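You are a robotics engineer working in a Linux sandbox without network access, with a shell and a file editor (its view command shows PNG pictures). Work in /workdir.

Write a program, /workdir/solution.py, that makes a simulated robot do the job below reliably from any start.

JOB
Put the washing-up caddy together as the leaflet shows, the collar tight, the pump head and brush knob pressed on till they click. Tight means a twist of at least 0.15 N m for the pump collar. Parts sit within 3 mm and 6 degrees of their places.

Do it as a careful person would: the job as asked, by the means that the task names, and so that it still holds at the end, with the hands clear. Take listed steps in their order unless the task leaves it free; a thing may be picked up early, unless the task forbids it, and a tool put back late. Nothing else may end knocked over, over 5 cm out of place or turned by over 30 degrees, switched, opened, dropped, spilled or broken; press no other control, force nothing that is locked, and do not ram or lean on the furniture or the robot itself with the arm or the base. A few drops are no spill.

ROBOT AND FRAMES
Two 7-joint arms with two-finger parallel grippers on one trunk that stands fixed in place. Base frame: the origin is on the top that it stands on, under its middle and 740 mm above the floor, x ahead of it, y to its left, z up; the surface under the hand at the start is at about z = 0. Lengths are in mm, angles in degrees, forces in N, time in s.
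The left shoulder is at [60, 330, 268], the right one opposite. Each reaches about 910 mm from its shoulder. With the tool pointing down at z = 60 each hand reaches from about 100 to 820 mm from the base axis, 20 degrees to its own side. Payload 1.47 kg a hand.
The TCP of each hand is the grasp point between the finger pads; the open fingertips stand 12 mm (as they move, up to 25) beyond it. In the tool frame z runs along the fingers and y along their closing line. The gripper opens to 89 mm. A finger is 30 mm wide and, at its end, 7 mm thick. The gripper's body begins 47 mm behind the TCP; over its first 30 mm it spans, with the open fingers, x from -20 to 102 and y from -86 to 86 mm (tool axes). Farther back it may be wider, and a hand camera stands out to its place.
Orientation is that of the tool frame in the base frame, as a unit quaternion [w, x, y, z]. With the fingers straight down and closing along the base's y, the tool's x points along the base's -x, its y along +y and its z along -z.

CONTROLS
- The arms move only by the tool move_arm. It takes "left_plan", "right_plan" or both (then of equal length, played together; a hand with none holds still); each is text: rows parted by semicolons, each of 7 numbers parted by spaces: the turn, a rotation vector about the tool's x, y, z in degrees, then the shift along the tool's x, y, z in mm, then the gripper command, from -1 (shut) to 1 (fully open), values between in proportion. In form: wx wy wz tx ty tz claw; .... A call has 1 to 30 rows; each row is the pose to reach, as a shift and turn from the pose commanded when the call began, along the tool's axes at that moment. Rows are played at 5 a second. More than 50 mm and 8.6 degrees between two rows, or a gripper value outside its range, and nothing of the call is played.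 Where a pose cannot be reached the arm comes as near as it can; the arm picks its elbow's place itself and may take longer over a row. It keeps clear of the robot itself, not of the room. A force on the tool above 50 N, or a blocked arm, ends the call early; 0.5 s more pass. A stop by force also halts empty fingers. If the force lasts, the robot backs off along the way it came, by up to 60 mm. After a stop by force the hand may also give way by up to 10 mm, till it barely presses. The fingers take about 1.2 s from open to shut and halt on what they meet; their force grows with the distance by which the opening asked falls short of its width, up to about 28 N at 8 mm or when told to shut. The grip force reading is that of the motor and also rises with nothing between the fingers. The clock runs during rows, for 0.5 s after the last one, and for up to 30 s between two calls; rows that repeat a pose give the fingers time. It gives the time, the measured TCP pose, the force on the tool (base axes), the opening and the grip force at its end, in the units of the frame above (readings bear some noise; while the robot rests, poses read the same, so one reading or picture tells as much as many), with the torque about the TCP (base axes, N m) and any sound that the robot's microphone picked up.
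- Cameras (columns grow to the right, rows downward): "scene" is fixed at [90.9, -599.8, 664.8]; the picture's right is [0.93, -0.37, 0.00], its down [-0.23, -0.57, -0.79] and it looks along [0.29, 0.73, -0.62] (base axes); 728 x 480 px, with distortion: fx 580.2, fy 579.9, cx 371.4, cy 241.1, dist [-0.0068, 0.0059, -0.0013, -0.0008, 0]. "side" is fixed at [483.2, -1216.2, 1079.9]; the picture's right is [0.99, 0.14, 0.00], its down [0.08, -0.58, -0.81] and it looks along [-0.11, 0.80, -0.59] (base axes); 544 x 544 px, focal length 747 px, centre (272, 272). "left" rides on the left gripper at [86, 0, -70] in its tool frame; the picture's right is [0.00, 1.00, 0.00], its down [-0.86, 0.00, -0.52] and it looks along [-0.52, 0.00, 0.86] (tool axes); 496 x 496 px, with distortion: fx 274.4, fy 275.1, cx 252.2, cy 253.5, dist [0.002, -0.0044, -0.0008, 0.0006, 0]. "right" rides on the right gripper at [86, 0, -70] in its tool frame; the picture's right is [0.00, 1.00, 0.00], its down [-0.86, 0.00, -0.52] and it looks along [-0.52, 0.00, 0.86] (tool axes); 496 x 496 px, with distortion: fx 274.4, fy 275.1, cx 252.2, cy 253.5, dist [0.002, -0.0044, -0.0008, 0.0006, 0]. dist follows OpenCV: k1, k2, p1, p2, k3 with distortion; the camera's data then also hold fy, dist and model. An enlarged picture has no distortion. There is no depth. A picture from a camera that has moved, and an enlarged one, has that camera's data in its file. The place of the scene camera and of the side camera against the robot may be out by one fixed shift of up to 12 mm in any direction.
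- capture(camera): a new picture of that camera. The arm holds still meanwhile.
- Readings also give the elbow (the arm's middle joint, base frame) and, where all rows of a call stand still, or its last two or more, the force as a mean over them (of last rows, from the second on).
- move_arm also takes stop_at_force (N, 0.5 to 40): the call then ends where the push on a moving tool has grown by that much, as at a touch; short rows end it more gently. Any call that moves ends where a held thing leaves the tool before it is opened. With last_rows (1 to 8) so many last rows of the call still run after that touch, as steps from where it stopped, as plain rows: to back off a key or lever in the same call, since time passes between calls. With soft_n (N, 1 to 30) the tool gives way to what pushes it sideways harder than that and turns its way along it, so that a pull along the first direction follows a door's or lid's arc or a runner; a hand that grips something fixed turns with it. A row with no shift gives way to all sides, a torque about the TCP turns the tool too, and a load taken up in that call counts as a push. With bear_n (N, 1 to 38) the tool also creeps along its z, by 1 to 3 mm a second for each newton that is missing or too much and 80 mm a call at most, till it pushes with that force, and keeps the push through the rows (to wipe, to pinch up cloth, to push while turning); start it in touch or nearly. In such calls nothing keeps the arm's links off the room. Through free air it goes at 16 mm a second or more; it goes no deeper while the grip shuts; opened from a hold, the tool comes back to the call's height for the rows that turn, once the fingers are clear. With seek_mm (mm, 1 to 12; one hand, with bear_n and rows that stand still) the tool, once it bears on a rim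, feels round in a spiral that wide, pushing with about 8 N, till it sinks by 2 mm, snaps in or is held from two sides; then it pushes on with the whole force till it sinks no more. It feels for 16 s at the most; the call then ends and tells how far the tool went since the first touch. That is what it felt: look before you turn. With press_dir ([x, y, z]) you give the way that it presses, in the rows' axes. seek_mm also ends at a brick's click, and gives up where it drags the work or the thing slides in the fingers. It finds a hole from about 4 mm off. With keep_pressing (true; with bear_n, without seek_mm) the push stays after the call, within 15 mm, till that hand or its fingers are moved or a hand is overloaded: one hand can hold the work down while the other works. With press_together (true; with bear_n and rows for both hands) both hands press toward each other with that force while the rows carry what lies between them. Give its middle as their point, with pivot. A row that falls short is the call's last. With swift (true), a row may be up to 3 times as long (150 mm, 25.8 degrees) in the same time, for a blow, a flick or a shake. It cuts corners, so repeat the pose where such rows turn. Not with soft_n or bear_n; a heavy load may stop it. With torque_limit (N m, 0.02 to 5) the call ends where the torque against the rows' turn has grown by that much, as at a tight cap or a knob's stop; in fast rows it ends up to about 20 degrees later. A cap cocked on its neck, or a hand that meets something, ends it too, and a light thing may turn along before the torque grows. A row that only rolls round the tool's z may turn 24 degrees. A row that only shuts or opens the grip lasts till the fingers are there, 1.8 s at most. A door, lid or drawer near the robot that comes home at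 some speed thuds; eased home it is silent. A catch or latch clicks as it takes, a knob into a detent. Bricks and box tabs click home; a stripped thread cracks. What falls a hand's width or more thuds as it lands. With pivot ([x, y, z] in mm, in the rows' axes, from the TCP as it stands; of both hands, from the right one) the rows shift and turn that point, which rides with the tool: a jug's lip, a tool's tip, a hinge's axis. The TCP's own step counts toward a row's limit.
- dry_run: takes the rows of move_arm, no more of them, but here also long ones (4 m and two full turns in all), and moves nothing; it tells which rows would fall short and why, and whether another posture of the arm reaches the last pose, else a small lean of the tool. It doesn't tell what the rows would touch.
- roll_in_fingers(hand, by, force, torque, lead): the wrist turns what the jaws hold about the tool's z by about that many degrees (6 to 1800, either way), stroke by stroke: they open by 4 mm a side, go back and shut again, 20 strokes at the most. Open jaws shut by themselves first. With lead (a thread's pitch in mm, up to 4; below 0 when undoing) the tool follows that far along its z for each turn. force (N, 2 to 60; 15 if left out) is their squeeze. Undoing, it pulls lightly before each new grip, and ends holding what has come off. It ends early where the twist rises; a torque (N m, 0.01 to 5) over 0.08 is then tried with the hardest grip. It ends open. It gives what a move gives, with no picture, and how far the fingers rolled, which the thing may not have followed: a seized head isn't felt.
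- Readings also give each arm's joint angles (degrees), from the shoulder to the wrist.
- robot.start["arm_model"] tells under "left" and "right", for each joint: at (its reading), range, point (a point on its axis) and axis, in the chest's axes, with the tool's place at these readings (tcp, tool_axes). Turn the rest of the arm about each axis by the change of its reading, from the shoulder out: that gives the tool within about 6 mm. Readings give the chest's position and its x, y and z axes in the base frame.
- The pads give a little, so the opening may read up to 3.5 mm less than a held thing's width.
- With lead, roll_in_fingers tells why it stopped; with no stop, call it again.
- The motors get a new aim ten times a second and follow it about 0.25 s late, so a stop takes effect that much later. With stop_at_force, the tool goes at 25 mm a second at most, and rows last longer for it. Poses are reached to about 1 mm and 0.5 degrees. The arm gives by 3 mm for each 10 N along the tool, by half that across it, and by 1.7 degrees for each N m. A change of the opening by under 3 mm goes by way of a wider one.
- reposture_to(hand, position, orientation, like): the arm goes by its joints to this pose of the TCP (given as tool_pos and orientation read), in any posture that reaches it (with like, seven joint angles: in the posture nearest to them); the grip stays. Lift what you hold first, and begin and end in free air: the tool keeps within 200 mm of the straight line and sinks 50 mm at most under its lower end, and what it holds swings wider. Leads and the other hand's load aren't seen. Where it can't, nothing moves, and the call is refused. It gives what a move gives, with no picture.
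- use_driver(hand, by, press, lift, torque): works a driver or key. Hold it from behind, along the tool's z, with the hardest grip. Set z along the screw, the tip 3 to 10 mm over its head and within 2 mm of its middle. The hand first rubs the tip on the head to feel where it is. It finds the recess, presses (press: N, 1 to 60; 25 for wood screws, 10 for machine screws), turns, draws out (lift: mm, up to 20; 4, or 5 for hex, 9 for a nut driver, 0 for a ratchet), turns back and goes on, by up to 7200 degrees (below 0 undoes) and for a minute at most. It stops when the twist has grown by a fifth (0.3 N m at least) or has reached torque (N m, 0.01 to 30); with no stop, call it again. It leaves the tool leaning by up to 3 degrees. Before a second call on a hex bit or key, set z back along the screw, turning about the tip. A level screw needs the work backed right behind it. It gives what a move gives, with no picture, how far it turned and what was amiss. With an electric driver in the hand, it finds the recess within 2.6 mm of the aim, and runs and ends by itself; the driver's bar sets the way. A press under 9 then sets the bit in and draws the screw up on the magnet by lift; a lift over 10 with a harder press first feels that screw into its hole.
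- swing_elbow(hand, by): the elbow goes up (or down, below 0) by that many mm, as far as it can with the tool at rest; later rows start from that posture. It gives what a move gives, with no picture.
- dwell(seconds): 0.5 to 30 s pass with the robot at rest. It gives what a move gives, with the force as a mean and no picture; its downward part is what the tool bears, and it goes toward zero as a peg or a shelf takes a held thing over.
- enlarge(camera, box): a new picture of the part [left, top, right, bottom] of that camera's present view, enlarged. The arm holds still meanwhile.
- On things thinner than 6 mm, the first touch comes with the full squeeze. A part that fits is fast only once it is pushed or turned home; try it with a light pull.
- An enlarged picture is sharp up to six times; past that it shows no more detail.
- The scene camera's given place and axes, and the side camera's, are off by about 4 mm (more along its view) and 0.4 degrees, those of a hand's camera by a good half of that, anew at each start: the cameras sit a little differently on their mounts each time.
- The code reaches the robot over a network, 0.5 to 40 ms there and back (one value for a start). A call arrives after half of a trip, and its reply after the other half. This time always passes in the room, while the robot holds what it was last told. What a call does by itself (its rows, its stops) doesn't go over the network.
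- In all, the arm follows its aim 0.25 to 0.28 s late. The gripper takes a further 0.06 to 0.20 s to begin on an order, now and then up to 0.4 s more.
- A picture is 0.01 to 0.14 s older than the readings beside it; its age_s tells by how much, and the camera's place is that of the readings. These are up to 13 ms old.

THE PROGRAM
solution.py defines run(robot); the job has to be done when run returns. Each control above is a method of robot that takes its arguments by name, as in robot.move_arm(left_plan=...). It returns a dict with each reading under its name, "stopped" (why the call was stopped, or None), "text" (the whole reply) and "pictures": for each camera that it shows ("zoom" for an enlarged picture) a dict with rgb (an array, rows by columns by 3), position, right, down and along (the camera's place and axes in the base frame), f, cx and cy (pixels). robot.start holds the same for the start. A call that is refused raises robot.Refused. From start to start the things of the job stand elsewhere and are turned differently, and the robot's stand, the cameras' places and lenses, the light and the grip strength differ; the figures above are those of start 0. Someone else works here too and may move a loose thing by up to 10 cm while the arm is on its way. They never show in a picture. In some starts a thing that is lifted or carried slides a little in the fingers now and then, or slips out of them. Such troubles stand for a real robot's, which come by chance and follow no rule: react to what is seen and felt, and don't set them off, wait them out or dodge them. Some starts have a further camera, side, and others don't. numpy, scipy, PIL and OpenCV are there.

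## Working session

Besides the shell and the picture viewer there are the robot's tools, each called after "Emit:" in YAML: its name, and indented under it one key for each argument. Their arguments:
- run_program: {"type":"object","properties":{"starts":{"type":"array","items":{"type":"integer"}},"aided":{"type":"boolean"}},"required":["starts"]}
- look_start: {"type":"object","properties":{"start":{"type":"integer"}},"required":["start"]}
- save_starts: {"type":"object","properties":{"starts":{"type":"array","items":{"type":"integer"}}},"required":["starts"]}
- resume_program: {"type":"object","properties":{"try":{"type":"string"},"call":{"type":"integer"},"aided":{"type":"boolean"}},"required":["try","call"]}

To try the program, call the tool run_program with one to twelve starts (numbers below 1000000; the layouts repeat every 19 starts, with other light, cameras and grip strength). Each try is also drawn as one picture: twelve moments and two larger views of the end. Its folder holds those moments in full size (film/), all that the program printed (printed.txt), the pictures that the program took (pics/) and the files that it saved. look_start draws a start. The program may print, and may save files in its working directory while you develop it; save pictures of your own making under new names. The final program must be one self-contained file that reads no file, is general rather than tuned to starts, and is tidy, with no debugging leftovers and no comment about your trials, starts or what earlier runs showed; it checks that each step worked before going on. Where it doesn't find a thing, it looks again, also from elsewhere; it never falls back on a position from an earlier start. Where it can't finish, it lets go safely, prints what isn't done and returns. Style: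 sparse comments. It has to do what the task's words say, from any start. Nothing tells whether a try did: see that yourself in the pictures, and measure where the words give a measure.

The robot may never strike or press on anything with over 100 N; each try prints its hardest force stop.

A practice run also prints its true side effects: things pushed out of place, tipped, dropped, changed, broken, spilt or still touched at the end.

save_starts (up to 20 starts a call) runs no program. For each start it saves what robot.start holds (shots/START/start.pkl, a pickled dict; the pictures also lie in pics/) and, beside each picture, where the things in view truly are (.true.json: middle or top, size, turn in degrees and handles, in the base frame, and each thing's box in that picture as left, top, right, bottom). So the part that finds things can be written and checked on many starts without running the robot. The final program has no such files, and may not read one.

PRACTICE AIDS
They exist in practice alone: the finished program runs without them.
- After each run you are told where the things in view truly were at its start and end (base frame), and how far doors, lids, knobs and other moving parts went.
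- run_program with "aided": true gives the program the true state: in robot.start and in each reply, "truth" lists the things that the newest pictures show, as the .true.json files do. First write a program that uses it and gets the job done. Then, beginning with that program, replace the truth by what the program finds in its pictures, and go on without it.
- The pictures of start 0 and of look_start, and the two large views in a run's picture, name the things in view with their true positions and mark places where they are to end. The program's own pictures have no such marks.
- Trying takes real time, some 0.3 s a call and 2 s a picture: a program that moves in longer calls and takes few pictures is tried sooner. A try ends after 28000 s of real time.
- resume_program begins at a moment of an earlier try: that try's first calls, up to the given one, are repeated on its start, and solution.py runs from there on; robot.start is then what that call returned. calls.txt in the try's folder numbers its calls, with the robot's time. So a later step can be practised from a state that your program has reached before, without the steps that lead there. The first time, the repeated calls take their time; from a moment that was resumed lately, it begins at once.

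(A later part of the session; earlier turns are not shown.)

```bash
cd /workdir && cat src/40_things.py src/50_vision.py
```

```text
# ---------------------------------------------------------------- things

class Thing:
    """A rigid thing, with z up from its foot.

    period: the turn about z after which it looks the same, 0 if it is round.
    tint: its colour against the table's, as in View.tinted; mark: where that shows, if not at its middle.
    rests: the directions that may point up when it lies still, each with how deep it then sits in its support.
    contrast: the strength at which an edge in a picture counts half.
    """

    def __init__(self, name, mesh, solids, period=360, tint=None, mark=None, rests=((Z, 0),), contrast=0.09):
        self.name, self.mesh, self.solids, self.period, self.rests = name, mesh, solids, period, rests
        self.tint, self.mark, self.contrast = tint, mesh.middle if mark is None else mark, contrast
        self.pose = None
        self.sure = self.fitted = self.clicks = False

    @property
    def middle(self):
        return apply(self.pose, self.mesh.middle)

    @property
    def twins(self):
        return turn(Z, np.arange(0, 360, self.period or 15))

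    def nearest_twin(self, T, like):
        R = T[:3, :3].T @ like[:3, :3]
        spin = np.degrees(np.arctan2(R[1, 0] - R[0, 1], R[0, 0] + R[1, 1]))
        return T @ turn(Z, spin - wrap(spin, self.period) if self.period else spin)


class Part(Thing):
    """A thing to be fitted.

    seat: where it belongs, in the base's frame. parent: what it goes into or onto.
    entry: how far it goes in; snug: how much of that is a close fit, if not all.
    holds: lines on it that the pads may take between them, as (width, one end, other end, closing directions).
    handles: the like, good for lifting it but not for fitting it. flat: whether the pads lie on flat faces.
    push: the force that takes it home. thread: how far it is then screwed down.
    """

    def __init__(self, *shape, seat, parent, entry, holds, handles=(), flat=False, snug=None, push=12, thread=0,
                 **looks):
        super().__init__(*shape, **looks)
        self.seat, self.parent, self.entry, self.snug = seat, parent, entry, snug or entry
        self.holds, self.handles, self.flat, self.push, self.thread = holds, handles, flat, push, thread
        self.clicks, self.fast = push >= CLICK, False


TEAL, AMBER, WOOD = (-0.38, -0.32, 0.13, -1.2, 1.0), (0.4, 0.42, 0.36, -1.4, 0.6), (0.04, 0.06, 0.2, -1.5, 1.0)
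BLACK, BRIGHT = (-0.18, -0.28, 0.13, -3.0, -0.1), (-0.18, -0.27, 0.13, -0.7, 2.0)
CLOTHS = (0.54, -0.22, 0.16, -2.0, 1.0), (-0.01, 0.6, 0.2, -2.0, 1.0)
ROW = -9.3
PUMP_HOLE = np.array([40, 55.5, 18])
CLICK = 22


def slab(half_x, half_y, low, high, at=(0, 0)):
    return [at[0] - half_x, at[1] - half_y, low], [at[0] + half_x, at[1] + half_y, high]


def make_base():
    pieces, solids = [block(*slab(117.5, 52, 0, 35), 2, 2, top=False)], Solids()
    for x, half_x, half_y, floor, low, high in ((-80, 26.65, 26.65, 11, -117.5, -47), (0, 41.9, 30.9, 21, -47, 47),
                                                (80, 25.75, 25.75, 23, 47, 117.5)):
        rim = outline((high - low) / 2, 52, 0, 35) + (low + high) / 2 * X
        pieces.append(loft([np.clip(rim, [-115.5, -50, 0], [115.5, 50, 35])]
                           + [outline(half_x, half_y, 0, z) + [x, ROW, 0] for z in (35, floor)], bottom=False))
        solids += (box([low, -52, 0], [high, 52, floor]) + box([low, -52, 0], [x - half_x, 52, 35])
                   + box([x + half_x, -52, 0], [high, 52, 35]) + box([low, -52, 0], [high, ROW - half_y, 35])
                   + box([low, ROW + half_y, 0], [high, 52, 35]))
    holes = [rot(Z, np.arange(0, 360, 30)) @ [3.2, 0, 35] + [x, 37.7, 0] for x in (-35, 95)]
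    return Thing('base', Mesh(*pieces, marks=holes), solids, tint=TEAL)


def make_fixtures():
    easel = np.array([[0, -96, 0], [0, 96, 0], [0, 60, 265]])
    face = box([-210, 0, 0], [210, 30, length(easel[2] - easel[0])]).at(pose(easel[0], align(Z, easel[2] - easel[0])))
    leaflet = Thing('leaflet', Mesh(loft([easel - 210 * X, easel + 210 * X])),
                    face + box([-210, -60, 0], [210, 96, 60]) + box([-210, -10, 0], [210, 96, 145])
                    + box([-210, 60, 0], [210, 96, 265]))
    card, stand, thick = slab(85, 110, 0, 14), slab(19, 19, 14, 48, PUMP_HOLE), slab(85, 110, 0, 24)
    return (make_base(), leaflet, Thing('pump packing', Mesh(block(*card), block(*stand)), box(*card) + box(*stand)),
            Thing('rail packing', Mesh(block(*thick)), box(*thick), period=180))


def make_parts(base):
    """The parts in the leaflet's order."""
    body = slab(25.7, 25.7, 0, 82)
    neck = lathe([(11.8, 82), (11.8, 96), (9.1, 96), (8.3, 94.5), (8.3, 82.5)])
    bottle = Part('bottle', Mesh(block(*body, 2.8, 2.8), neck), box(*body, 2.8) + drum(12, 82, 96),
                  period=90, tint=AMBER, rests=[(Z, 0), (X, 0)], seat=pose([-80, ROW, 11]), parent=base, entry=24,
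                  flat=True, holds=[(51.4, 52 * Z, 79 * Z, [Y]), (51.4, 25 * Z, 52 * Z, [Y])],
                  handles=[(51.4, 3 * Z, 25 * Z, [Y])])

    profile = [(2.6, 0), (2.6, 54.7), (7.4, 62.4), (7.4, 86), (11, 86), (11, 88.6), (6.05, 88.6), (6.05, 104),
               (3.45, 104), (3.45, 111), (2.3, 112.5)]
    pump = Part('pump', Mesh(lathe(profile)), drum(2.6, 0, 55) + drum(7.4, 55, 86) + drum(11, 86, 88.6)
                + drum(6.05, 88.6, 104) + drum(3.45, 104, 112.5),
                period=0, tint=BLACK, mark=100 * Z, rests=[(Z, 30), ((1, 0, 0.1), 0)], seat=pose([-80, ROW, 21]),
                parent=bottle, entry=86, snug=26, holds=[(12.1, 90 * Z, 104 * Z, [Y]), (14.8, 63 * Z, 84 * Z, [Y])])

    profile = [(6.76, 15), (12.5, 15), (12.5, 1), (13.5, 0), (16.1, 0), (16.1, 17), (6.76, 17), (6.76, 15)]
    collar = Part('collar', Mesh(lathe(profile, closed=False)), drum(16.1, 0, 17),
                  period=0, tint=BLACK, rests=[(Z, 0), (-Z, 0), (X, 0)], seat=pose([-80, ROW, 103]), parent=pump,
                  entry=31, snug=7, push=0, thread=8, holds=[(32.2, 0 * Z, 17 * Z, [Y])])

    profile = [(3.7, 8), (3.7, 1), (4.9, 0), (8.45, 0), (8.45, 8.8), (11, 11.9), (11, 20.8), (8.9, 23)]
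    spout, around = ([9, -3.1, 14.9], [29.7, 3.1, 19.8]), rot(Z, np.arange(15, 360, 30)) @ Y
    head = Part('pump head', Mesh(lathe(profile), block(*spout)), drum(8.45, 0, 10) + drum(11, 10, 23) + box(*spout),
                tint=BLACK, mark=12 * Z,
                rests=[(Z, 0), (-Z, 0), *[((-0.29, y, z), 0) for y in (1, -1) for z in (0, 0.22)]],
                seat=pose([-80, ROW, 125.2]), parent=pump, entry=9, push=CLICK,
                holds=[(22, 11.9 * Z, 20.8 * Z, around), (16.9, 0 * Z, 8.8 * Z, around)],
                handles=[(4.9, [13, 0, 17.3], [29, 0, 17.3], [Z])])

    fins = [([-32.5, -23.8, x - 1.3], [-1, 23.8, x + 1.3], 5.5) for x in (-34, 0, 34)]
    runners = [slab(41, 2.7, 0, 4.8, (0, y)) for y in (-27.3, 27.3)]
    grate = Part('grate', Mesh(*[block(*fin) @ rot(Y, 90).T for fin in fins], *[block(*runner) for runner in runners]),
                 joined([box(*fin).at(turn(Y, 90)) for fin in fins] + [box(*runner) for runner in runners]),
                 period=180, tint=BRIGHT, rests=[(Z, 0), (-Z, 0), ((0, 1, -0.28), 0), ((1, 0, -0.2), 0)],
                 seat=pose([0, ROW, 21]), parent=base, entry=14, snug=8, flat=True,
                 holds=[(2.6, 12 * Z, 32 * Z, [X]), (2.6, [34, 0, 12], [34, 0, 32], [X, -X]),
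                        (70.6, 12 * Z, 32 * Z, [X])],
                 handles=[(60, [15, 0, 2.4], [41, 0, 2.4], [Y, -Y])])

    profile = [(25, 0), (22.6, 18), (23.5, 18), (23.5, 28.7), (22.3, 31), (5.95, 31), (5.95, 38.4), (4.9, 40)]
    brush = Part('brush head', Mesh(lathe(profile)),
                 drum(25, 0, 6) + drum(24.2, 6, 11) + drum(23.5, 11, 31) + drum(6, 31, 40),
                 period=0, rests=[(Z, 0), ((1, 0, -0.05), 0), ((0.5, 0, -1), 0)], seat=pose([80, ROW, 23]),
                 parent=base, entry=12, holds=[(47, 18 * Z, 29 * Z, [Y])])

    profile = [(13, 0), (13, 8), (11, 12), (18, 17.1), (18, 28.1), (13.9, 34.2), (6, 37)]
    knob = Part('knob', Mesh(lathe(profile), crease=60), drum(13, 0, 11) + drum(18, 11, 32) + drum(14, 32, 37),
                period=0, tint=WOOD, contrast=0.03,
                rests=[(Z, 0), ((1, 0, 0.3), 0), (X, 0), ((1, 0, -0.67), 0), (-Z, 0)],
                seat=pose([80, ROW, 54]), parent=brush, entry=9, push=CLICK,
                holds=[(36, 17 * Z, 28 * Z, [Y])], handles=[(26, 0 * Z, 8 * Z, [Y])])

    half = np.array([65 * Y] + [[0, 51.4, 109.1] + rot(X, a) @ Y * 13.6 for a in range(0, 91, 18)])
    bar = np.array([[0, -12, 122.7], [0, 12, 122.7]])
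    rail = Part('rail', Mesh(tube(np.vstack([half, half[::-1] * [1, -1, 1]]), 3)),
                rod(*bar * [1, 5, 1], 3) + rod([0, 65, 3], [0, 65, 120], 3) + rod([0, -65, 3], [0, -65, 120], 3),
                period=180, rests=[(Z, 20), (X, 0)], seat=pose([30, 37.7, 12.5], rot(Z, 90)), parent=base, entry=22,
                holds=[(6, *bar, rot(Y, np.arange(-90, 91, 30)) @ X)], handles=[(6, [0, 65, 60], [0, 65, 84], [Y, -Y])])
    return [bottle, pump, collar, head, grate, brush, knob, rail]


# ---------------------------------------------------------------- pictures

CHANNELS = np.array([[0.33, 0.33, 0.33], [1.2, -1.2, 0], [0, 1.2, -1.2]], np.float32)


def sample(image, pixels, border=cv2.BORDER_CONSTANT):
    return cv2.remap(image, pixels.astype(np.float32), None, cv2.INTER_LINEAR, borderMode=border)


def octave(pixels):
    return 2 ** (round(2 * np.log2(max(pixels, 1))) / 2)


class View:
    """A picture from a hand's camera, and the parts of the robot that stood in its way."""

    def __init__(self, picture, arm, blinds):
        self.rgb, self.f, self.centre = picture['rgb'], picture['f'], np.array([picture['cx'], picture['cy']])
        axes = np.transpose([picture[name] for name in ('right', 'down', 'along')])
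        self.given = pose(picture['position'], orthonormal(axes))
        self.arm, self.blinds = arm, blinds

    @property
    def pose(self):
        return self.arm.offset @ self.given @ self.arm.mount

    @property
    def eye(self):
        return self.pose[:3, 3]

    def project(self, points):
        T = self.pose
        seen = (points - T[:3, 3]) @ T[:3, :3]
        return seen[..., :2] / np.maximum(seen[..., 2:], 1) * self.f + self.centre, seen[..., 2]

    def normals(self, points, directions):
        along = unit(self.project(points + 0.01 * directions)[0] - self.project(points)[0])
        return along[:, ::-1] * [1, -1]

    def frames(self, points, margin=2):
        pixels, depth = self.project(points)
        last = np.array(self.rgb.shape[1::-1]) - 1
        return (depth > 30) & (pixels > margin).all(-1) & (pixels < last - margin).all(-1)

    def shows(self, points, others):
        """Which of the points are in the picture and hidden neither by the robot nor by the other things."""
        shown = self.frames(points)
        if shown.any():
            shown[shown] = ~self.blinds.hides(self.eye, points[shown])
        for other in others:
            eye, local = apply(inv(other.pose), self.eye), apply(inv(other.pose), points)
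            near = shown & (length(cross(unit(local - eye), other.mesh.middle - eye)) < other.mesh.radius)
            if near.any():
                shown[near] = ~other.mesh.hides(eye, local[near])
        return shown

    def contour(self, thing, T, count, others):
        points, directions = thing.mesh.contour(apply(inv(T), self.eye), count)
        shown = self.shows(apply(T, points), others)
        return points[shown], directions[shown]

    @functools.lru_cache(24)
    def smooth(self, pixels):
        return cv2.GaussianBlur(self.rgb.astype(np.float32), (0, 0), 0.6 * pixels)

    @functools.lru_cache(60)
    def grain(self, pixels, contrast):
        """Edges within that distance, as the cosine and sine of twice their normal's angle; and a plane of ones."""
        fine = max(1.0, pixels / 2)
        image = np.log(self.smooth(fine) + 20) @ CHANNELS.T
        dx, dy = (cv2.Sobel(image, -1, *way, scale=fine / 4) for way in ((1, 0), (0, 1)))
        tensor = np.dstack([(dx * dx - dy * dy).sum(2), 2 * (dx * dy).sum(2), (dx * dx + dy * dy).sum(2)])
        tensor = cv2.GaussianBlur(tensor, (0, 0), 0.7 * pixels)
        tensor[..., :2] /= tensor[..., 2:] + contrast ** 2
        tensor[..., 2] = 1
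        return tensor

    def colours(self):
        logs = np.log(self.smooth(1.5) + 4)
        return np.dstack([logs[..., 0] - logs[..., 1], logs[..., 1] - logs[..., 2], logs.mean(2)])

    @functools.lru_cache(40)
    def tinted(self, tint):
        """Pixels to the nearest tint: (log red/green, log green/blue, spread, least and most log brightness)."""
        colours = self.colours() - self.arm.table_colour
        near = length(colours[..., :2] - tint[:2]) < tint[2]
        near &= (colours[..., 2] > tint[3]) & (colours[..., 2] < tint[4])
        return cv2.distanceTransform(1 - near.astype(np.uint8), cv2.DIST_L2, 3)

    def edges(self, points, directions, reach):
        """The picture's edges within reach of these: their pixels, normals and weights."""
        pixels, depth = self.project(points)
        normals = self.normals(points, directions)
        span = reach * self.f / np.median(depth)
        step = max(0.7, span / 8)
        count = max(3, int(np.ceil(span / step))) + 1
        across = np.arange(-count - 1, count + 2)
        along = np.array([-1.5, 0, 1.5]) * max(step, 1)
        grid = (pixels[:, None, None] + normals[:, None, None] * (across * step)[:, None, None]
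                + (normals[:, ::-1] * [1, -1])[:, None, None] * along[:, None])
        profile = sample(self.smooth(octave(step)), grid.reshape(len(points), -1, 2), cv2.BORDER_REPLICATE)
        profile = profile.reshape(len(points), -1, 3, 3).mean(2)
        slope = length((profile[:, 2:] - profile[:, :-2]) @ CHANNELS.T) / (profile.mean((1, 2))[:, None] + 25)
        a, b, c = slope[:, :-2], slope[:, 1:-1], slope[:, 2:]
        peak = (b >= a) & (b > c)
        offset = across[2:-2] + np.where(peak, 0.5 * (a - c) / np.minimum(a - 2 * b + c, -1e-9), 0)
        strength = peak * b / (b + 0.12)
        best = np.arange(len(points)), np.argmax(strength * np.exp(-0.5 * (offset / (0.6 * count)) ** 2), 1)
        return pixels + normals * (offset[best] * step)[:, None], normals, strength[best]


def doubled(normals):
    return np.stack([normals[:, 0] ** 2 - normals[:, 1] ** 2, 2 * normals[:, 0] * normals[:, 1]], 1)


# ---------------------------------------------------------------- fitting shapes to pictures

FREE = np.diag(1 / np.array([8, 8, 8, 15, 15, 15]) ** 2)
RESTING = np.diag(1 / np.array([8, 8, 0.05, 0.1, 0.1, 15]) ** 2)


def refine(thing, T, views, others, stiffness=FREE, reach=3.0):
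    """The pose near T at which the thing's edges lie best on the pictures' edges."""
    middle = apply(T, thing.mesh.middle)
    start, change = T, np.zeros(6)
    for now in np.maximum(reach * np.array([1, 0.8, 0.6, 0.45, 0.3, 0.2, 0.15]), 0.6):
        rows = []
        for view in views:
            points, directions = view.contour(thing, T, 160, others)
            if len(points) < 5:
                continue
            points, directions = apply(T, points), directions @ T[:3, :3].T
            found, normals, weight = view.edges(points, directions, now)
            pixels, depth = view.project(points)
            push = np.c_[normals, -np.sum(normals * (pixels - view.centre), 1) / view.f] @ view.pose[:3, :3].T
            rows.append(np.c_[push, np.radians(cross(points - middle, push)),
                              np.sum((found - pixels) * normals, 1) * depth / view.f, weight,
                              np.maximum(now / 5, 0.5 * depth / view.f)])
        if not rows:
            break
        rows = np.vstack(rows)
        J, (miss, weight, noise) = rows[:, :6], rows[:, 6:].T
        trust = weight / (4 * noise) ** 2
        for _ in range(4):
            step = np.linalg.solve(J.T @ (J * trust[:, None]) + stiffness, J.T @ (trust * miss) - stiffness @ change)
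            trust = weight / ((4 * noise) ** 2 + 16 * (miss - J @ step) ** 2)
        change = change + step
        T = pose(middle + change[:3], from_rotvec(change[3:])) @ shifted(start, -middle)
    return T


def agreement(thing, T, views, others):
    """How well the thing's edges at T show in the pictures, from 0 to 1."""
    total = count = 0
    for view in views:
        points, directions = view.contour(thing, T, 120, others)
        if len(points):
            points, directions = apply(T, points), directions @ T[:3, :3].T
            pixels, depth = view.project(points)
            grain = sample(view.grain(octave(0.6 * view.f / np.median(depth)), thing.contrast), pixels[None])[0]
            total += np.sum(grain[:, :2] * doubled(view.normals(points, directions)))
            count += len(points)
    return total / (count + 10)


def match(thing, views, shapes, spots, step, others):
    """A rough agreement for each of the poses (shapes), shifted to each of the spots, which lie near each other."""
    sums = np.zeros((len(shapes), len(spots), 2), np.float32)
    centre = spots.mean(0)
    middles = spots + apply(shapes[0], thing.mesh.middle)
    close, small = np.ptp(spots, axis=0).max() < 12 * step, thing.mesh.radius < 70
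    for view in views:
        scale = view.f / max(np.median(view.project(middles)[1]), 100)
        if small and not close:
            shown = view.shows(middles, others)
        else:
            shown = view.frames(middles, -(1.0 if close else 0.3) * thing.mesh.radius * scale)
        if not shown.any():
            continue
        grain, camera = view.grain(octave(0.6 * step * scale), thing.contrast), view.pose
        lens = np.array([[view.f, 0, view.centre[0]], [0, view.f, view.centre[1]], Z]) @ camera[:3, :3].T
        shifts = (lens @ (spots[shown] - centre).T).astype(np.float32)
        for k, T in enumerate(shifted(shapes, centre)):
            if close:
                points, directions = view.contour(thing, T, 60 if small else 120, others)
            else:
                points, directions = thing.mesh.contour(apply(inv(T), camera[:3, 3]), 44 if small else 70)
            if not len(points):
                continue
            points, directions = apply(T, points), directions @ T[:3, :3].T
            u, v, w = shifts[:, :, None] + (lens @ (points - camera[:3, 3]).T).astype(np.float32)[:, None]
            found = cv2.remap(grain, u / np.abs(w), v / np.abs(w), cv2.INTER_NEAREST)
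            weights = np.zeros((len(points), 3, 2), np.float32)
            weights[:, :2, 0], weights[:, 2, 1] = doubled(view.normals(points, directions)), 1
            sums[k, shown] += found.reshape(len(found), -1) @ weights.reshape(-1, 2)
    return sums[..., 0] / (sums[..., 1] + 25)


def best_fits(thing, views, others, guesses, stiffness, reach, count):
    """Refines the best few of the scored poses, unlike ones and four a place at most; gives them scored anew."""
    chosen, corners = [], thing.mesh.vertices[::7]
    for _, T in sorted(guesses, key=lambda guess: -guess[0]):
        apart = [np.abs(apply(thing.nearest_twin(other, T) - T, corners)).max() for other in chosen]
        beside = sum(length(apply(other - T, thing.mesh.middle)) < thing.mesh.radius for other in chosen)
        if min(apart, default=np.inf) > 2 * reach and beside < 4:
            chosen.append(T)
            if len(chosen) == count:
                break
    fits = [refine(thing, T, views, others, stiffness, reach) for T in chosen]
    return sorted([(agreement(thing, T, views, others), T) for T in fits], key=lambda fit: -fit[0])


def peaks(scores, shapes, spots, count=30):
    flat = np.argsort(scores, axis=None)[-count:]
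    return [(scores[k, i], shifted(shapes[k], spots[i])) for k, i in zip(*np.unravel_index(flat, scores.shape))]


def track(thing, T, views, others, offsets, step, turns=(np.eye(4),), stiffness=FREE):
    """The score and pose of a thing that is near T, give or take the offsets and turns."""
    shapes = np.array(turns) @ T
    guesses = peaks(match(thing, views, shapes, offsets, step, others), shapes, offsets, 200)
    return best_fits(thing, views, others, [(1, T)] + guesses, stiffness, 1.2 * step, 4)[0]


def calibrate(arms, base, views, others):
    """Corrects the hand cameras' places so that their pictures of the base agree; gives the mean miss that is left."""
    start, sightings = base.pose, []
    for view in views:
        score, T = track(base, start, [view], others, lattice(*3 * [steps(7, 1.75)]), 1.75)
        if score > 0.35:
            points, directions = view.contour(base, T, 400, others)
            sightings.append((view, points, *view.edges(apply(T, points), directions @ T[:3, :3].T, 0.5)))
    if any(sum(seen[0].arm is arm for seen in sightings) < 2 for arm in arms):
        return np.inf
    spread = np.r_[50, 50, 50, np.tile([2, 2, 4, 0.4, 0.4, 0.4, 0.6, 0.6, 0.6, 0.05, 0.05, 0.05], len(arms))]

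    def misses(x):
        base.pose = start @ pose([x[0], x[1], 0], rot(Z, x[2]))
        for arm, (shift, twist, offset, lean) in zip(arms, x[3:].reshape(-1, 4, 3)):
            arm.mount = pose(shift, from_rotvec(twist))
            arm.offset = shifted(about(start[:3, 3], from_rotvec(lean)), offset)
        parts = []
        for view, points, found, normals, weight in sightings:
            pixels, depth = view.project(apply(base.pose, points))
            parts.append(dot(found - pixels, normals) * depth / view.f * weight)
        return np.concatenate(parts)

    def residuals(x, trust):
        return np.r_[misses(x) * trust, x / spread]

    x, trust = np.zeros(len(spread)), 1.0
    for noise in (1.0, 0.3, 0.2):
        x = least_squares(residuals, x, x_scale=spread, args=(trust,), max_nfev=6).x
        trust = 1 / np.hypot(noise, misses(x)) / 4
    return np.abs(misses(x)).mean()
```

```bash
cd /workdir && cat src/55_scene.py src/70_rig.py
```

```text
# ---------------------------------------------------------------- what is on the table

TABLE = np.array([[40, -640], [640, 640]])
TOP = box([-400, -900, -200], [1200, 900, 0])
STAND = (rod([0, 0, 0], [-110, 0, 900], 25) + drum(50, 0, 45) + box([-95, -30, 0], [70, 30, 112])
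         + box([-400, 730, 0], [1200, 900, 1200]) + box([-400, -900, 0], [1200, -730, 1200]))


def square(centre, half):
    return np.array([centre[:2] - half, centre[:2] + half])


def tint_share(tint, views, points, within, others):
    """Of the views that show each point, the share in which the tint is within that distance of it."""
    near = np.zeros((len(views), len(points)), bool)
    for view, row in zip(views, near):
        framed = view.frames(points)
        pixels, depth = view.project(points[framed])
        columns, rows = np.round(pixels).astype(int).T
        row[framed] = view.tinted(tint)[rows, columns] * depth / view.f <= within
    share = near.any(0).astype(float)
    some = np.flatnonzero(share)
    shown = np.array([view.shows(points[some], others) for view in views])
    share[some] = (shown & near[:, some]).sum(0) / np.maximum(shown.sum(0), 1)
    return share


def spun(thing, ups, step):
    """Orientations with each of the directions up, at all headings that look different."""
    yaw_step = min(30, np.degrees(1.4 * step / thing.mesh.radius))
    turns = []
    for up in unit(ups):
        span = (thing.period or 1) if abs(up[2]) > 0.999 else 360
        turns.append(rot(Z, np.linspace(0, span, int(np.ceil(span / yaw_step)), endpoint=False)) @ align(up, Z))
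    return np.concatenate(turns)


def all_ups(thing, step):
    """Directions in the thing's frame, that many degrees apart, less those that look the same."""
    ups = []
    for tilt in np.arange(0, 180.1, step):
        count = int(thing.period * np.sin(np.radians(tilt)) / step) + 1
        ups += list(rot(Z, np.linspace(0, thing.period, count, endpoint=False)) @ rot(Y, tilt) @ Z)
    return ups


def standing(thing, turns):
    """Poses with these orientations, the mark over the origin and the lowest point level with it."""
    low = (turns[:, 2] @ thing.mesh.vertices.T).min(1)
    return pose(-(turns @ thing.mark) * [1, 1, 0] - low[:, None] * Z, turns)


class Scene:
    def __init__(self):
        self.base, self.leaflet, *self.packings = self.fixtures = make_fixtures()
        self.parts = make_parts(self.base)
        self.things, self.cloths = (*self.fixtures, *self.parts), Solids()

    def others(self, thing=None):
        return [other for other in self.things
                if other.sure and other is not thing and (self.base.sure or not other.fitted)]

    def solids(self, *but):
        return joined(other.solids.at(other.pose) for other in self.others() if other not in but)

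    def ceiling(self, *but):
        """The room that things may take up whose places are not known."""
        unknown = [2 * thing.mesh.radius for thing in self.things if not thing.sure and thing not in but]
        solids = box([0, -900, 0], [900, 900, min(35 + max(unknown), 150)]) if unknown else Solids()
        if self.leaflet.sure:
            return solids + box([self.leaflet.pose[0, 3] + 96, -900, 0], [1200, 900, 1200])
        return solids + box([420, -900, 0], [1200, 900, 280]) + box([630, -900, 0], [1200, 900, 1200])

    def put(self, thing, T):
        """Notes where a thing is; the base takes the fitted parts along."""
        if thing is self.base:
            for part in self.parts:
                if part.fitted:
                    part.pose = T @ inv(thing.pose) @ part.pose
        thing.pose, thing.sure = T, True

    def fit(self, part):
        seat = self.base.pose @ part.seat
        part.pose, part.fitted = pose([*apply(part.pose, part.mark)[:2], seat[2, 3] - part.thread], seat[:3, :3]), True

    def seat(self, part):
        """Where a part is to go, given how its parent stands."""
        T = self.base.pose @ part.seat
        if part.parent is not self.base:
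            T[:2, 3] = part.parent.pose[:2, 3]
        return T

    def level(self, xy, thing):
        """The height of what a thing would stand on."""
        level = np.zeros(len(xy))
        for support in (self.base, *self.packings):
            if support.sure and isinstance(thing, Part):
                solids = support.solids.at(support.pose)
                for frame, half in zip(solids.frames, solids.half):
                    inside = np.abs(apply(inv(frame), np.c_[xy, level])[:, :2]) < half[:2] + 1
                    level = np.maximum(level, inside.all(1) * (frame[2, 3] + half[2]))
        return level

    def scan(self, thing, views, area, any_way=False):
        """Scored poses in an area for a thing that rests as it mostly does, or that lies any way."""
        others = self.others(thing)
        step = np.clip(thing.mesh.radius / 14, 3.0, 9.0) * (1.3 if any_way else 1)
        xy = lattice(*[np.arange(low, high, step) for low, high in np.transpose(area)])
        floor = np.c_[xy, self.level(xy, thing)]
        if any_way:
            groups = [(up, (-6, 0, 7)) for up in all_ups(thing, 22.5)]
            beside = rot(Z, np.arange(0, 360, 45)) @ X * 0.7 * thing.mesh.radius
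            bridged = [np.c_[xy, self.level(xy + off[:2], thing)] for off in beside]
            floor = np.unique(np.vstack([floor, *bridged]), axis=0)
        else:
            groups = [(up, (sink,)) for up, sink in thing.rests]
        guesses = []
        for up, sinks in groups:
            shapes = standing(thing, spun(thing, [up], step))
            if thing is self.leaflet:
                shapes = shapes[shapes[:, 0, 1] > 0.9]
            spots = np.vstack([floor - sink * Z for sink in sinks])
            if thing.tint:
                marks = spots + apply(shapes[0], thing.mark)[2] * Z
                spots = spots[tint_share(thing.tint, views, marks, 7, others) > 0.6]
            tiles = np.floor((spots[:, :2] - area[0]) / (40 * step)) @ [1, 1000]
            for tile in np.unique(tiles):
                some = spots[tiles == tile]
                guesses += peaks(match(thing, views, shapes, some, step, others), shapes, some)
        taken = self.solids(thing, self.base, *self.packings)
        guesses = sorted(guesses, key=lambda guess: -guess[0])[:600]
        if guesses:
            free = thing.solids.at(np.array([T for _, T in guesses])).clearance(taken, 0) > -6
            guesses = list(itertools.compress(guesses, free))
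        if not any_way:
            return best_fits(thing, views, others, guesses, RESTING, step, 9)
        return [self.grounded(thing, *fit) for fit in best_fits(thing, views, others, guesses, FREE, step, 9)]

    def grounded(self, thing, score, T):
        """A fit lifted out of what the thing lies on; one that is deep in it loses score."""
        if T[2, 2] > 0.98 and thing.rests[0][1]:
            return score, T
        ground, vertices = TOP + self.solids(*self.parts), apply(T, thing.mesh.vertices)
        depth = -Solids(pose(vertices), np.zeros((len(vertices), 5))).clearance(ground, 1)
        T = shifted(T, np.clip(depth, 0, 2.5) * Z)
        return score + 0.02 * min(thing.solids.at(T).clearance(ground, 1) + 1, 0), T

    def polish(self, thing, T, views):
        """The scored pose near T of a thing that may lie any way."""
        for step in thing.mesh.radius / np.array([16, 40]):
            swings = from_rotvec(lattice(*3 * [steps(2, 1)]) * np.degrees(1.3 * step / thing.mesh.radius))
            score, T = track(thing, T, views, self.others(thing), lattice(*3 * [steps(4, 1)]) * step, max(step, 1),
                             about(apply(T, thing.mesh.middle), swings))
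        return self.grounded(thing, score, T)

    def on_seat(self, part, views):
        """The scored pose of a part that is in its seat or partly so."""
        seat = self.seat(part)
        offsets = lattice(steps(2, 1), steps(2, 1), [0])
        leans = from_rotvec(lattice(steps(2, 2), steps(2, 2), [0]))
        turns = about(seat[:3, 3], rot(Z, steps(180, 10)) if part.period == 360 else leans)
        return max((track(part, shifted(seat, lift * Z), views, self.others(part), offsets, 1.7, turns)
                    for lift in np.arange(-part.thread, min(part.entry, 30) + 2, 3)), key=lambda fit: fit[0])

    def candidates(self, thing, views, area, any_way=False):
        fits = self.scan(thing, views, area, any_way)
        has_seat = isinstance(thing, Part) and self.base.sure and (thing.parent is self.base or thing.parent.fitted)
        if has_seat and not any_way:
            xy = self.seat(thing)[:2, 3]
            if (xy > area[0] - 10).all() and (xy < area[1] + 10).all():
                fits.append(self.on_seat(thing, views))
        return sorted(fits, key=lambda fit: -fit[0])

    def settle(self, thing, T, views):
        """The best scored pose about T, sought again round each better one."""
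        best = 0, T
        for _ in range(3):
            centre = apply(best[1], thing.mark)
            fits = self.candidates(thing, views, square(centre, 16))
            if isinstance(thing, Part):
                loose = [best] + fits[:2] + self.candidates(thing, views, square(centre, 16), any_way=True)[:2]
                fits += [(score - 0.04, T) for score, T in (self.polish(thing, T, views) for _, T in loose)]
            elif thing is self.base:
                fits += [self.laden(T, views) for _, T in fits[:3]]
            best = max([best] + fits, key=lambda fit: fit[0])
            if best[0] < 0.3 or length((apply(best[1], thing.mark) - centre)[:2]) < 4:
                break
        return best

    def laden(self, T, views):
        """The scored pose of the base near T, with the fitted parts standing in it."""
        load = [copy.copy(part) for part in self.parts if part.fitted]
        for part in load:
            part.pose = T @ inv(self.base.pose) @ part.pose
        offsets = lattice(steps(4, 1), steps(4, 1), [0])
        return track(self.base, T, views, self.others(self.base) + load, offsets, 1.0, stiffness=RESTING)

    def turn_packing(self, views):
        """Tells the ends of the pump's packing apart, by its stand and by the pump in it."""
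        packing, pump = self.packings[0], self.parts[1]
        offsets = lattice(steps(4, 2), steps(4, 2), [0])

        def score(T):
            packing.pose = T
            in_stand, _ = track(pump, T @ pose(PUMP_HOLE), views, self.others(pump), offsets, 2.0, stiffness=RESTING)
            return 4 * agreement(packing, T, views, self.others(packing)) + in_stand

        packing.pose = max(packing.pose @ turn(Z, [0, 180]), key=score)

    def find_cloths(self, views):
        """Boxes round the garments, in two layers."""
        step, self.cloths = 8, Solids()
        axes = [np.arange(low, high, step) for low, high in ((0, 700), (-800, 800))]
        for tint, (z, top) in itertools.product(CLOTHS, ((12, 30), (42, 72))):
            points = lattice(*axes, [z])
            filled = tint_share(tint, views, points, 2, self.others()).reshape(len(axes[0]), -1) > 0.8
            labels, count = ndimage.label(ndimage.binary_opening(filled))
            for label in range(1, count + 1):
                cells = points[labels.ravel() == label]
                if len(cells) > 20:
                    frame = turn(Z, heading(np.linalg.svd(cells - cells.mean(0), full_matrices=False)[2][0]))
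                    cells = apply(inv(frame), cells)
                    for piece in np.array_split(cells[np.argsort(cells[:, 0])], 3):
                        self.cloths += box([*piece.min(0)[:2] - 3, 0], [*piece.max(0)[:2] + 3, top], 8).at(frame)


# ---------------------------------------------------------------- looking for things

SEEN, PLAIN = 0.36, 0.48
SURVEYS = ([(320, 500, -60), (290, 260, -10), (360, 20, 20)],
           [(430, 440, 0), (250, 430, -120), (300, 150, -90), (250, 60, -170), (440, 150, -30)])


class Lost(Exception):
    """A thing that the job needs is nowhere to be seen."""


def outer_points(thing, T):
    vertices = thing.mesh.vertices
    return apply(T, vertices[np.linspace(0, len(vertices) - 1, 40).astype(int)])


class Rig:
    """The robot, and what it knows of the table."""

    def __init__(self, robot):
        self.robot, self.reading, self.scene = robot, robot.start, Scene()
        self.random, self.calibrated = np.random.default_rng(0), False
        self.setbacks = self.doubts = 0
        self.arms = [Arm(self, hand) for hand in HANDS]

    def whim(self):
        """A chance cost, so that what has failed is not simply done the same way again."""
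        return self.random.uniform(0, 8 * min(self.setbacks, 4))

    def call(self, control, **arguments):
        reply = getattr(self.robot, control)(**arguments)
        if 'left_tool_pos' in reply:
            self.reading = reply
        return reply

    def obstacles(self, arm, parked=False, but=()):
        but = [*but, *(each.part for each in self.arms)]
        return (TOP + STAND + self.scene.solids(*but) + self.scene.cloths + self.scene.ceiling(*but)
                + arm.other.column + arm.other.body(arm.other.home if parked else None).grown(10))

    def free_arms(self, point):
        return sorted((arm for arm in self.arms if not arm.part), key=lambda arm: -arm.side * point[1])

    def look(self, arm, points, targets, apart=(), elevation=55, distance=200, spare=Solids(), poor=()):
        """Brings a camera to where it sees the points, away from the given places and from the poor headings."""
        centre, obstacles = (points.min(0) + points.max(0)) / 2, self.obstacles(arm) + spare
        blinds = arm.other.blinds() + arm.column + STAND + self.scene.solids(*targets) + self.scene.cloths
        tools, costs, now = [], [], arm.tool[:3, 3]
        _, spread, axes = np.linalg.svd((points - points.mean(0))[:, :2], full_matrices=False)
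        edge_on = axes[0] * (spread[1] < 0.1 * spread[0])
        for azimuth, high in itertools.product(range(0, 360, 20), (25, 35, 45, 57, 70, 82)):
            out = rot(Z, azimuth) @ rot(Y, -high) @ X
            cost = (250 * blinds.hides(centre + distance * out, points).mean() + abs(high - elevation)
                    + 120 * abs(out[:2] @ edge_on) + sum(2.5 * max(65 - angle(out, eye - centre), 0) for eye in apart)
                    + sum(1.5 * max(35 - abs(wrap(azimuth - side)), 0) for side in poor))
            for further, roll in itertools.product((0, 60, 130), (0, 50, -50)):
                R = rot(out, roll) @ rot(Z, azimuth + 180) @ DOWN @ rot(Y, high - 70)
                T = pose(centre + (distance + further) * out - R @ CAMERA[:3, 3], R)
                crossing = max(arm.side * (arm.other.tool[1, 3] - T[1, 3]), 0)
                tools.append(T)
                costs.append(cost + 0.2 * further + 0.08 * abs(roll) + 0.06 * length(T[:3, 3] - now) + crossing
                             + arm.bother(T))

        def postures():
            options = []
            for k in np.argsort(costs):
                if len(options) >= 12 or len(options) >= 2 and costs[k] + 20 > options[0][0]:
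                    yield options.pop(0)[1]
                q, strain = arm.posture(tools[k], obstacles, arm.load())
                if q is not None:
                    options = sorted(options + [(costs[k] + 0.35 * strain, q)], key=lambda option: option[0])
            yield from (q for _, q in options)

        return any(arm.travel(q) for q in itertools.islice(postures(), 6))

    def inspect(self, points, size, targets, count=2, arms=None, **where):
        """Pictures of the points from different sides."""
        centre, views = (points.min(0) + points.max(0)) / 2, []
        for arm in arms or self.free_arms(centre):
            arm.other.park()
            while len(views) < count and self.look(arm, points, targets, [view.eye for view in views], **where):
                views.append(arm.picture(centre, size))
            if len(views) == count:
                break
        return views

    def survey(self, places):
        views = []
        for arm in self.free_arms(Y):
            arm.other.park()
            for x, y, yaw in places:
                q, _ = arm.posture(pose([x, y * arm.side, 385], rot(Z, yaw * arm.side) @ DOWN), self.obstacles(arm))
                if q is not None and arm.travel(q):
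                    views += arm.panorama()
            if arm.table_colour is None:
                colours = [view.colours()[::8, ::8].reshape(-1, 3) for view in views if view.arm is arm]
                arm.table_colour = np.median(np.vstack(colours), 0)
        return views

    def confirm(self, thing, T, least):
        """Takes a close look at a place, and notes how the thing lies if it is there."""
        size = 2 * thing.mesh.radius + 50
        views = self.inspect(outer_points(thing, T), size, [thing], distance=max(200, size))
        score, T = self.scene.settle(thing, T, views)
        note('confirm', thing, score, T, views=views)
        if score > least:
            self.scene.put(thing, T)
        return thing.sure

    def search(self, thing, views, area, trust=np.inf, least=PLAIN):
        """Looks for a thing in these pictures, and goes to see the likeliest places unless one scores over trust."""
        tried = []
        for any_way in (False, True)[:1 + isinstance(thing, Part)]:
            fits = self.scene.candidates(thing, views, area, any_way)
            for score, T in fits:
                middle = apply(T, thing.mesh.middle)
                if score < 0.25 or len(tried) >= 2 + 2 * any_way:
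                    break
                if all(length(middle - other) > 20 for other in tried):
                    tried.append(middle)
                    note('search', thing, score, T)
                    if score > trust and not any_way and T[2, 2] > 0.99:
                        self.scene.put(thing, T)
                    if thing.sure or self.confirm(thing, T, least):
                        return True
        return False

    def locate(self, thing):
        """Finds a thing anew: near where it last was, else on the whole table."""
        thing.sure = False
        for least, elevation in ((PLAIN, 75), (SEEN, 50)):
            if thing.pose is not None:
                centre = thing.middle * [1, 1, 0] + 20 * Z
                around = centre + lattice(steps(90, 45), steps(90, 45), [20])
                views = self.inspect(around, 330 + thing.mesh.radius, [], elevation=elevation, distance=300)
                if self.search(thing, views, square(centre, 150), least=least):
                    return
            if any(self.search(thing, self.survey(places), TABLE, least=least) for places in SURVEYS[::-1]):
                return
        raise Lost(f'the {thing.name} is not to be found')

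    def calibrate(self, survey):
        base = self.scene.base
        for _ in range(3):
            views = [view for view in survey if view.frames(outer_points(base, base.pose)).mean() > 0.7]
            for arm in self.arms:
                views += self.inspect(outer_points(base, base.pose), 260, [base], 3, [arm], distance=230)
            miss = calibrate(self.arms, base, views, self.scene.others(base))
            note('calibrated', base, miss, base.pose, views=views)
            if miss < 0.5:
                self.calibrated = True
                return
            survey = []
            self.locate(base)
        raise Lost('the pictures of the base do not agree')

    def take_stock(self):
        """Finds everything on the table."""
        scene = self.scene
        for arm in self.arms:
            arm.move(shifted(arm.tool, max(370 - arm.tool[2, 3], 0) * Z), 30)
            arm.grip(89)
        views = self.survey(SURVEYS[0])
        for thing in (scene.leaflet, scene.base, *scene.packings, *scene.parts):
            areas = [TABLE]
            if thing is scene.leaflet:
                areas = [TABLE * [0, 0.6] + [[420, 0], [720, 0]]]
            elif thing in scene.parts[4:]:
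                areas.insert(0, square(scene.packings[1].middle, 130))
            if not thing.sure and not any(self.search(thing, views, area, PLAIN) for area in areas):
                self.locate(thing)
            if thing is scene.base and not self.calibrated:
                self.calibrate(views)
            if thing is scene.packings[0]:
                scene.turn_packing(views)
        scene.find_cloths(views)
```

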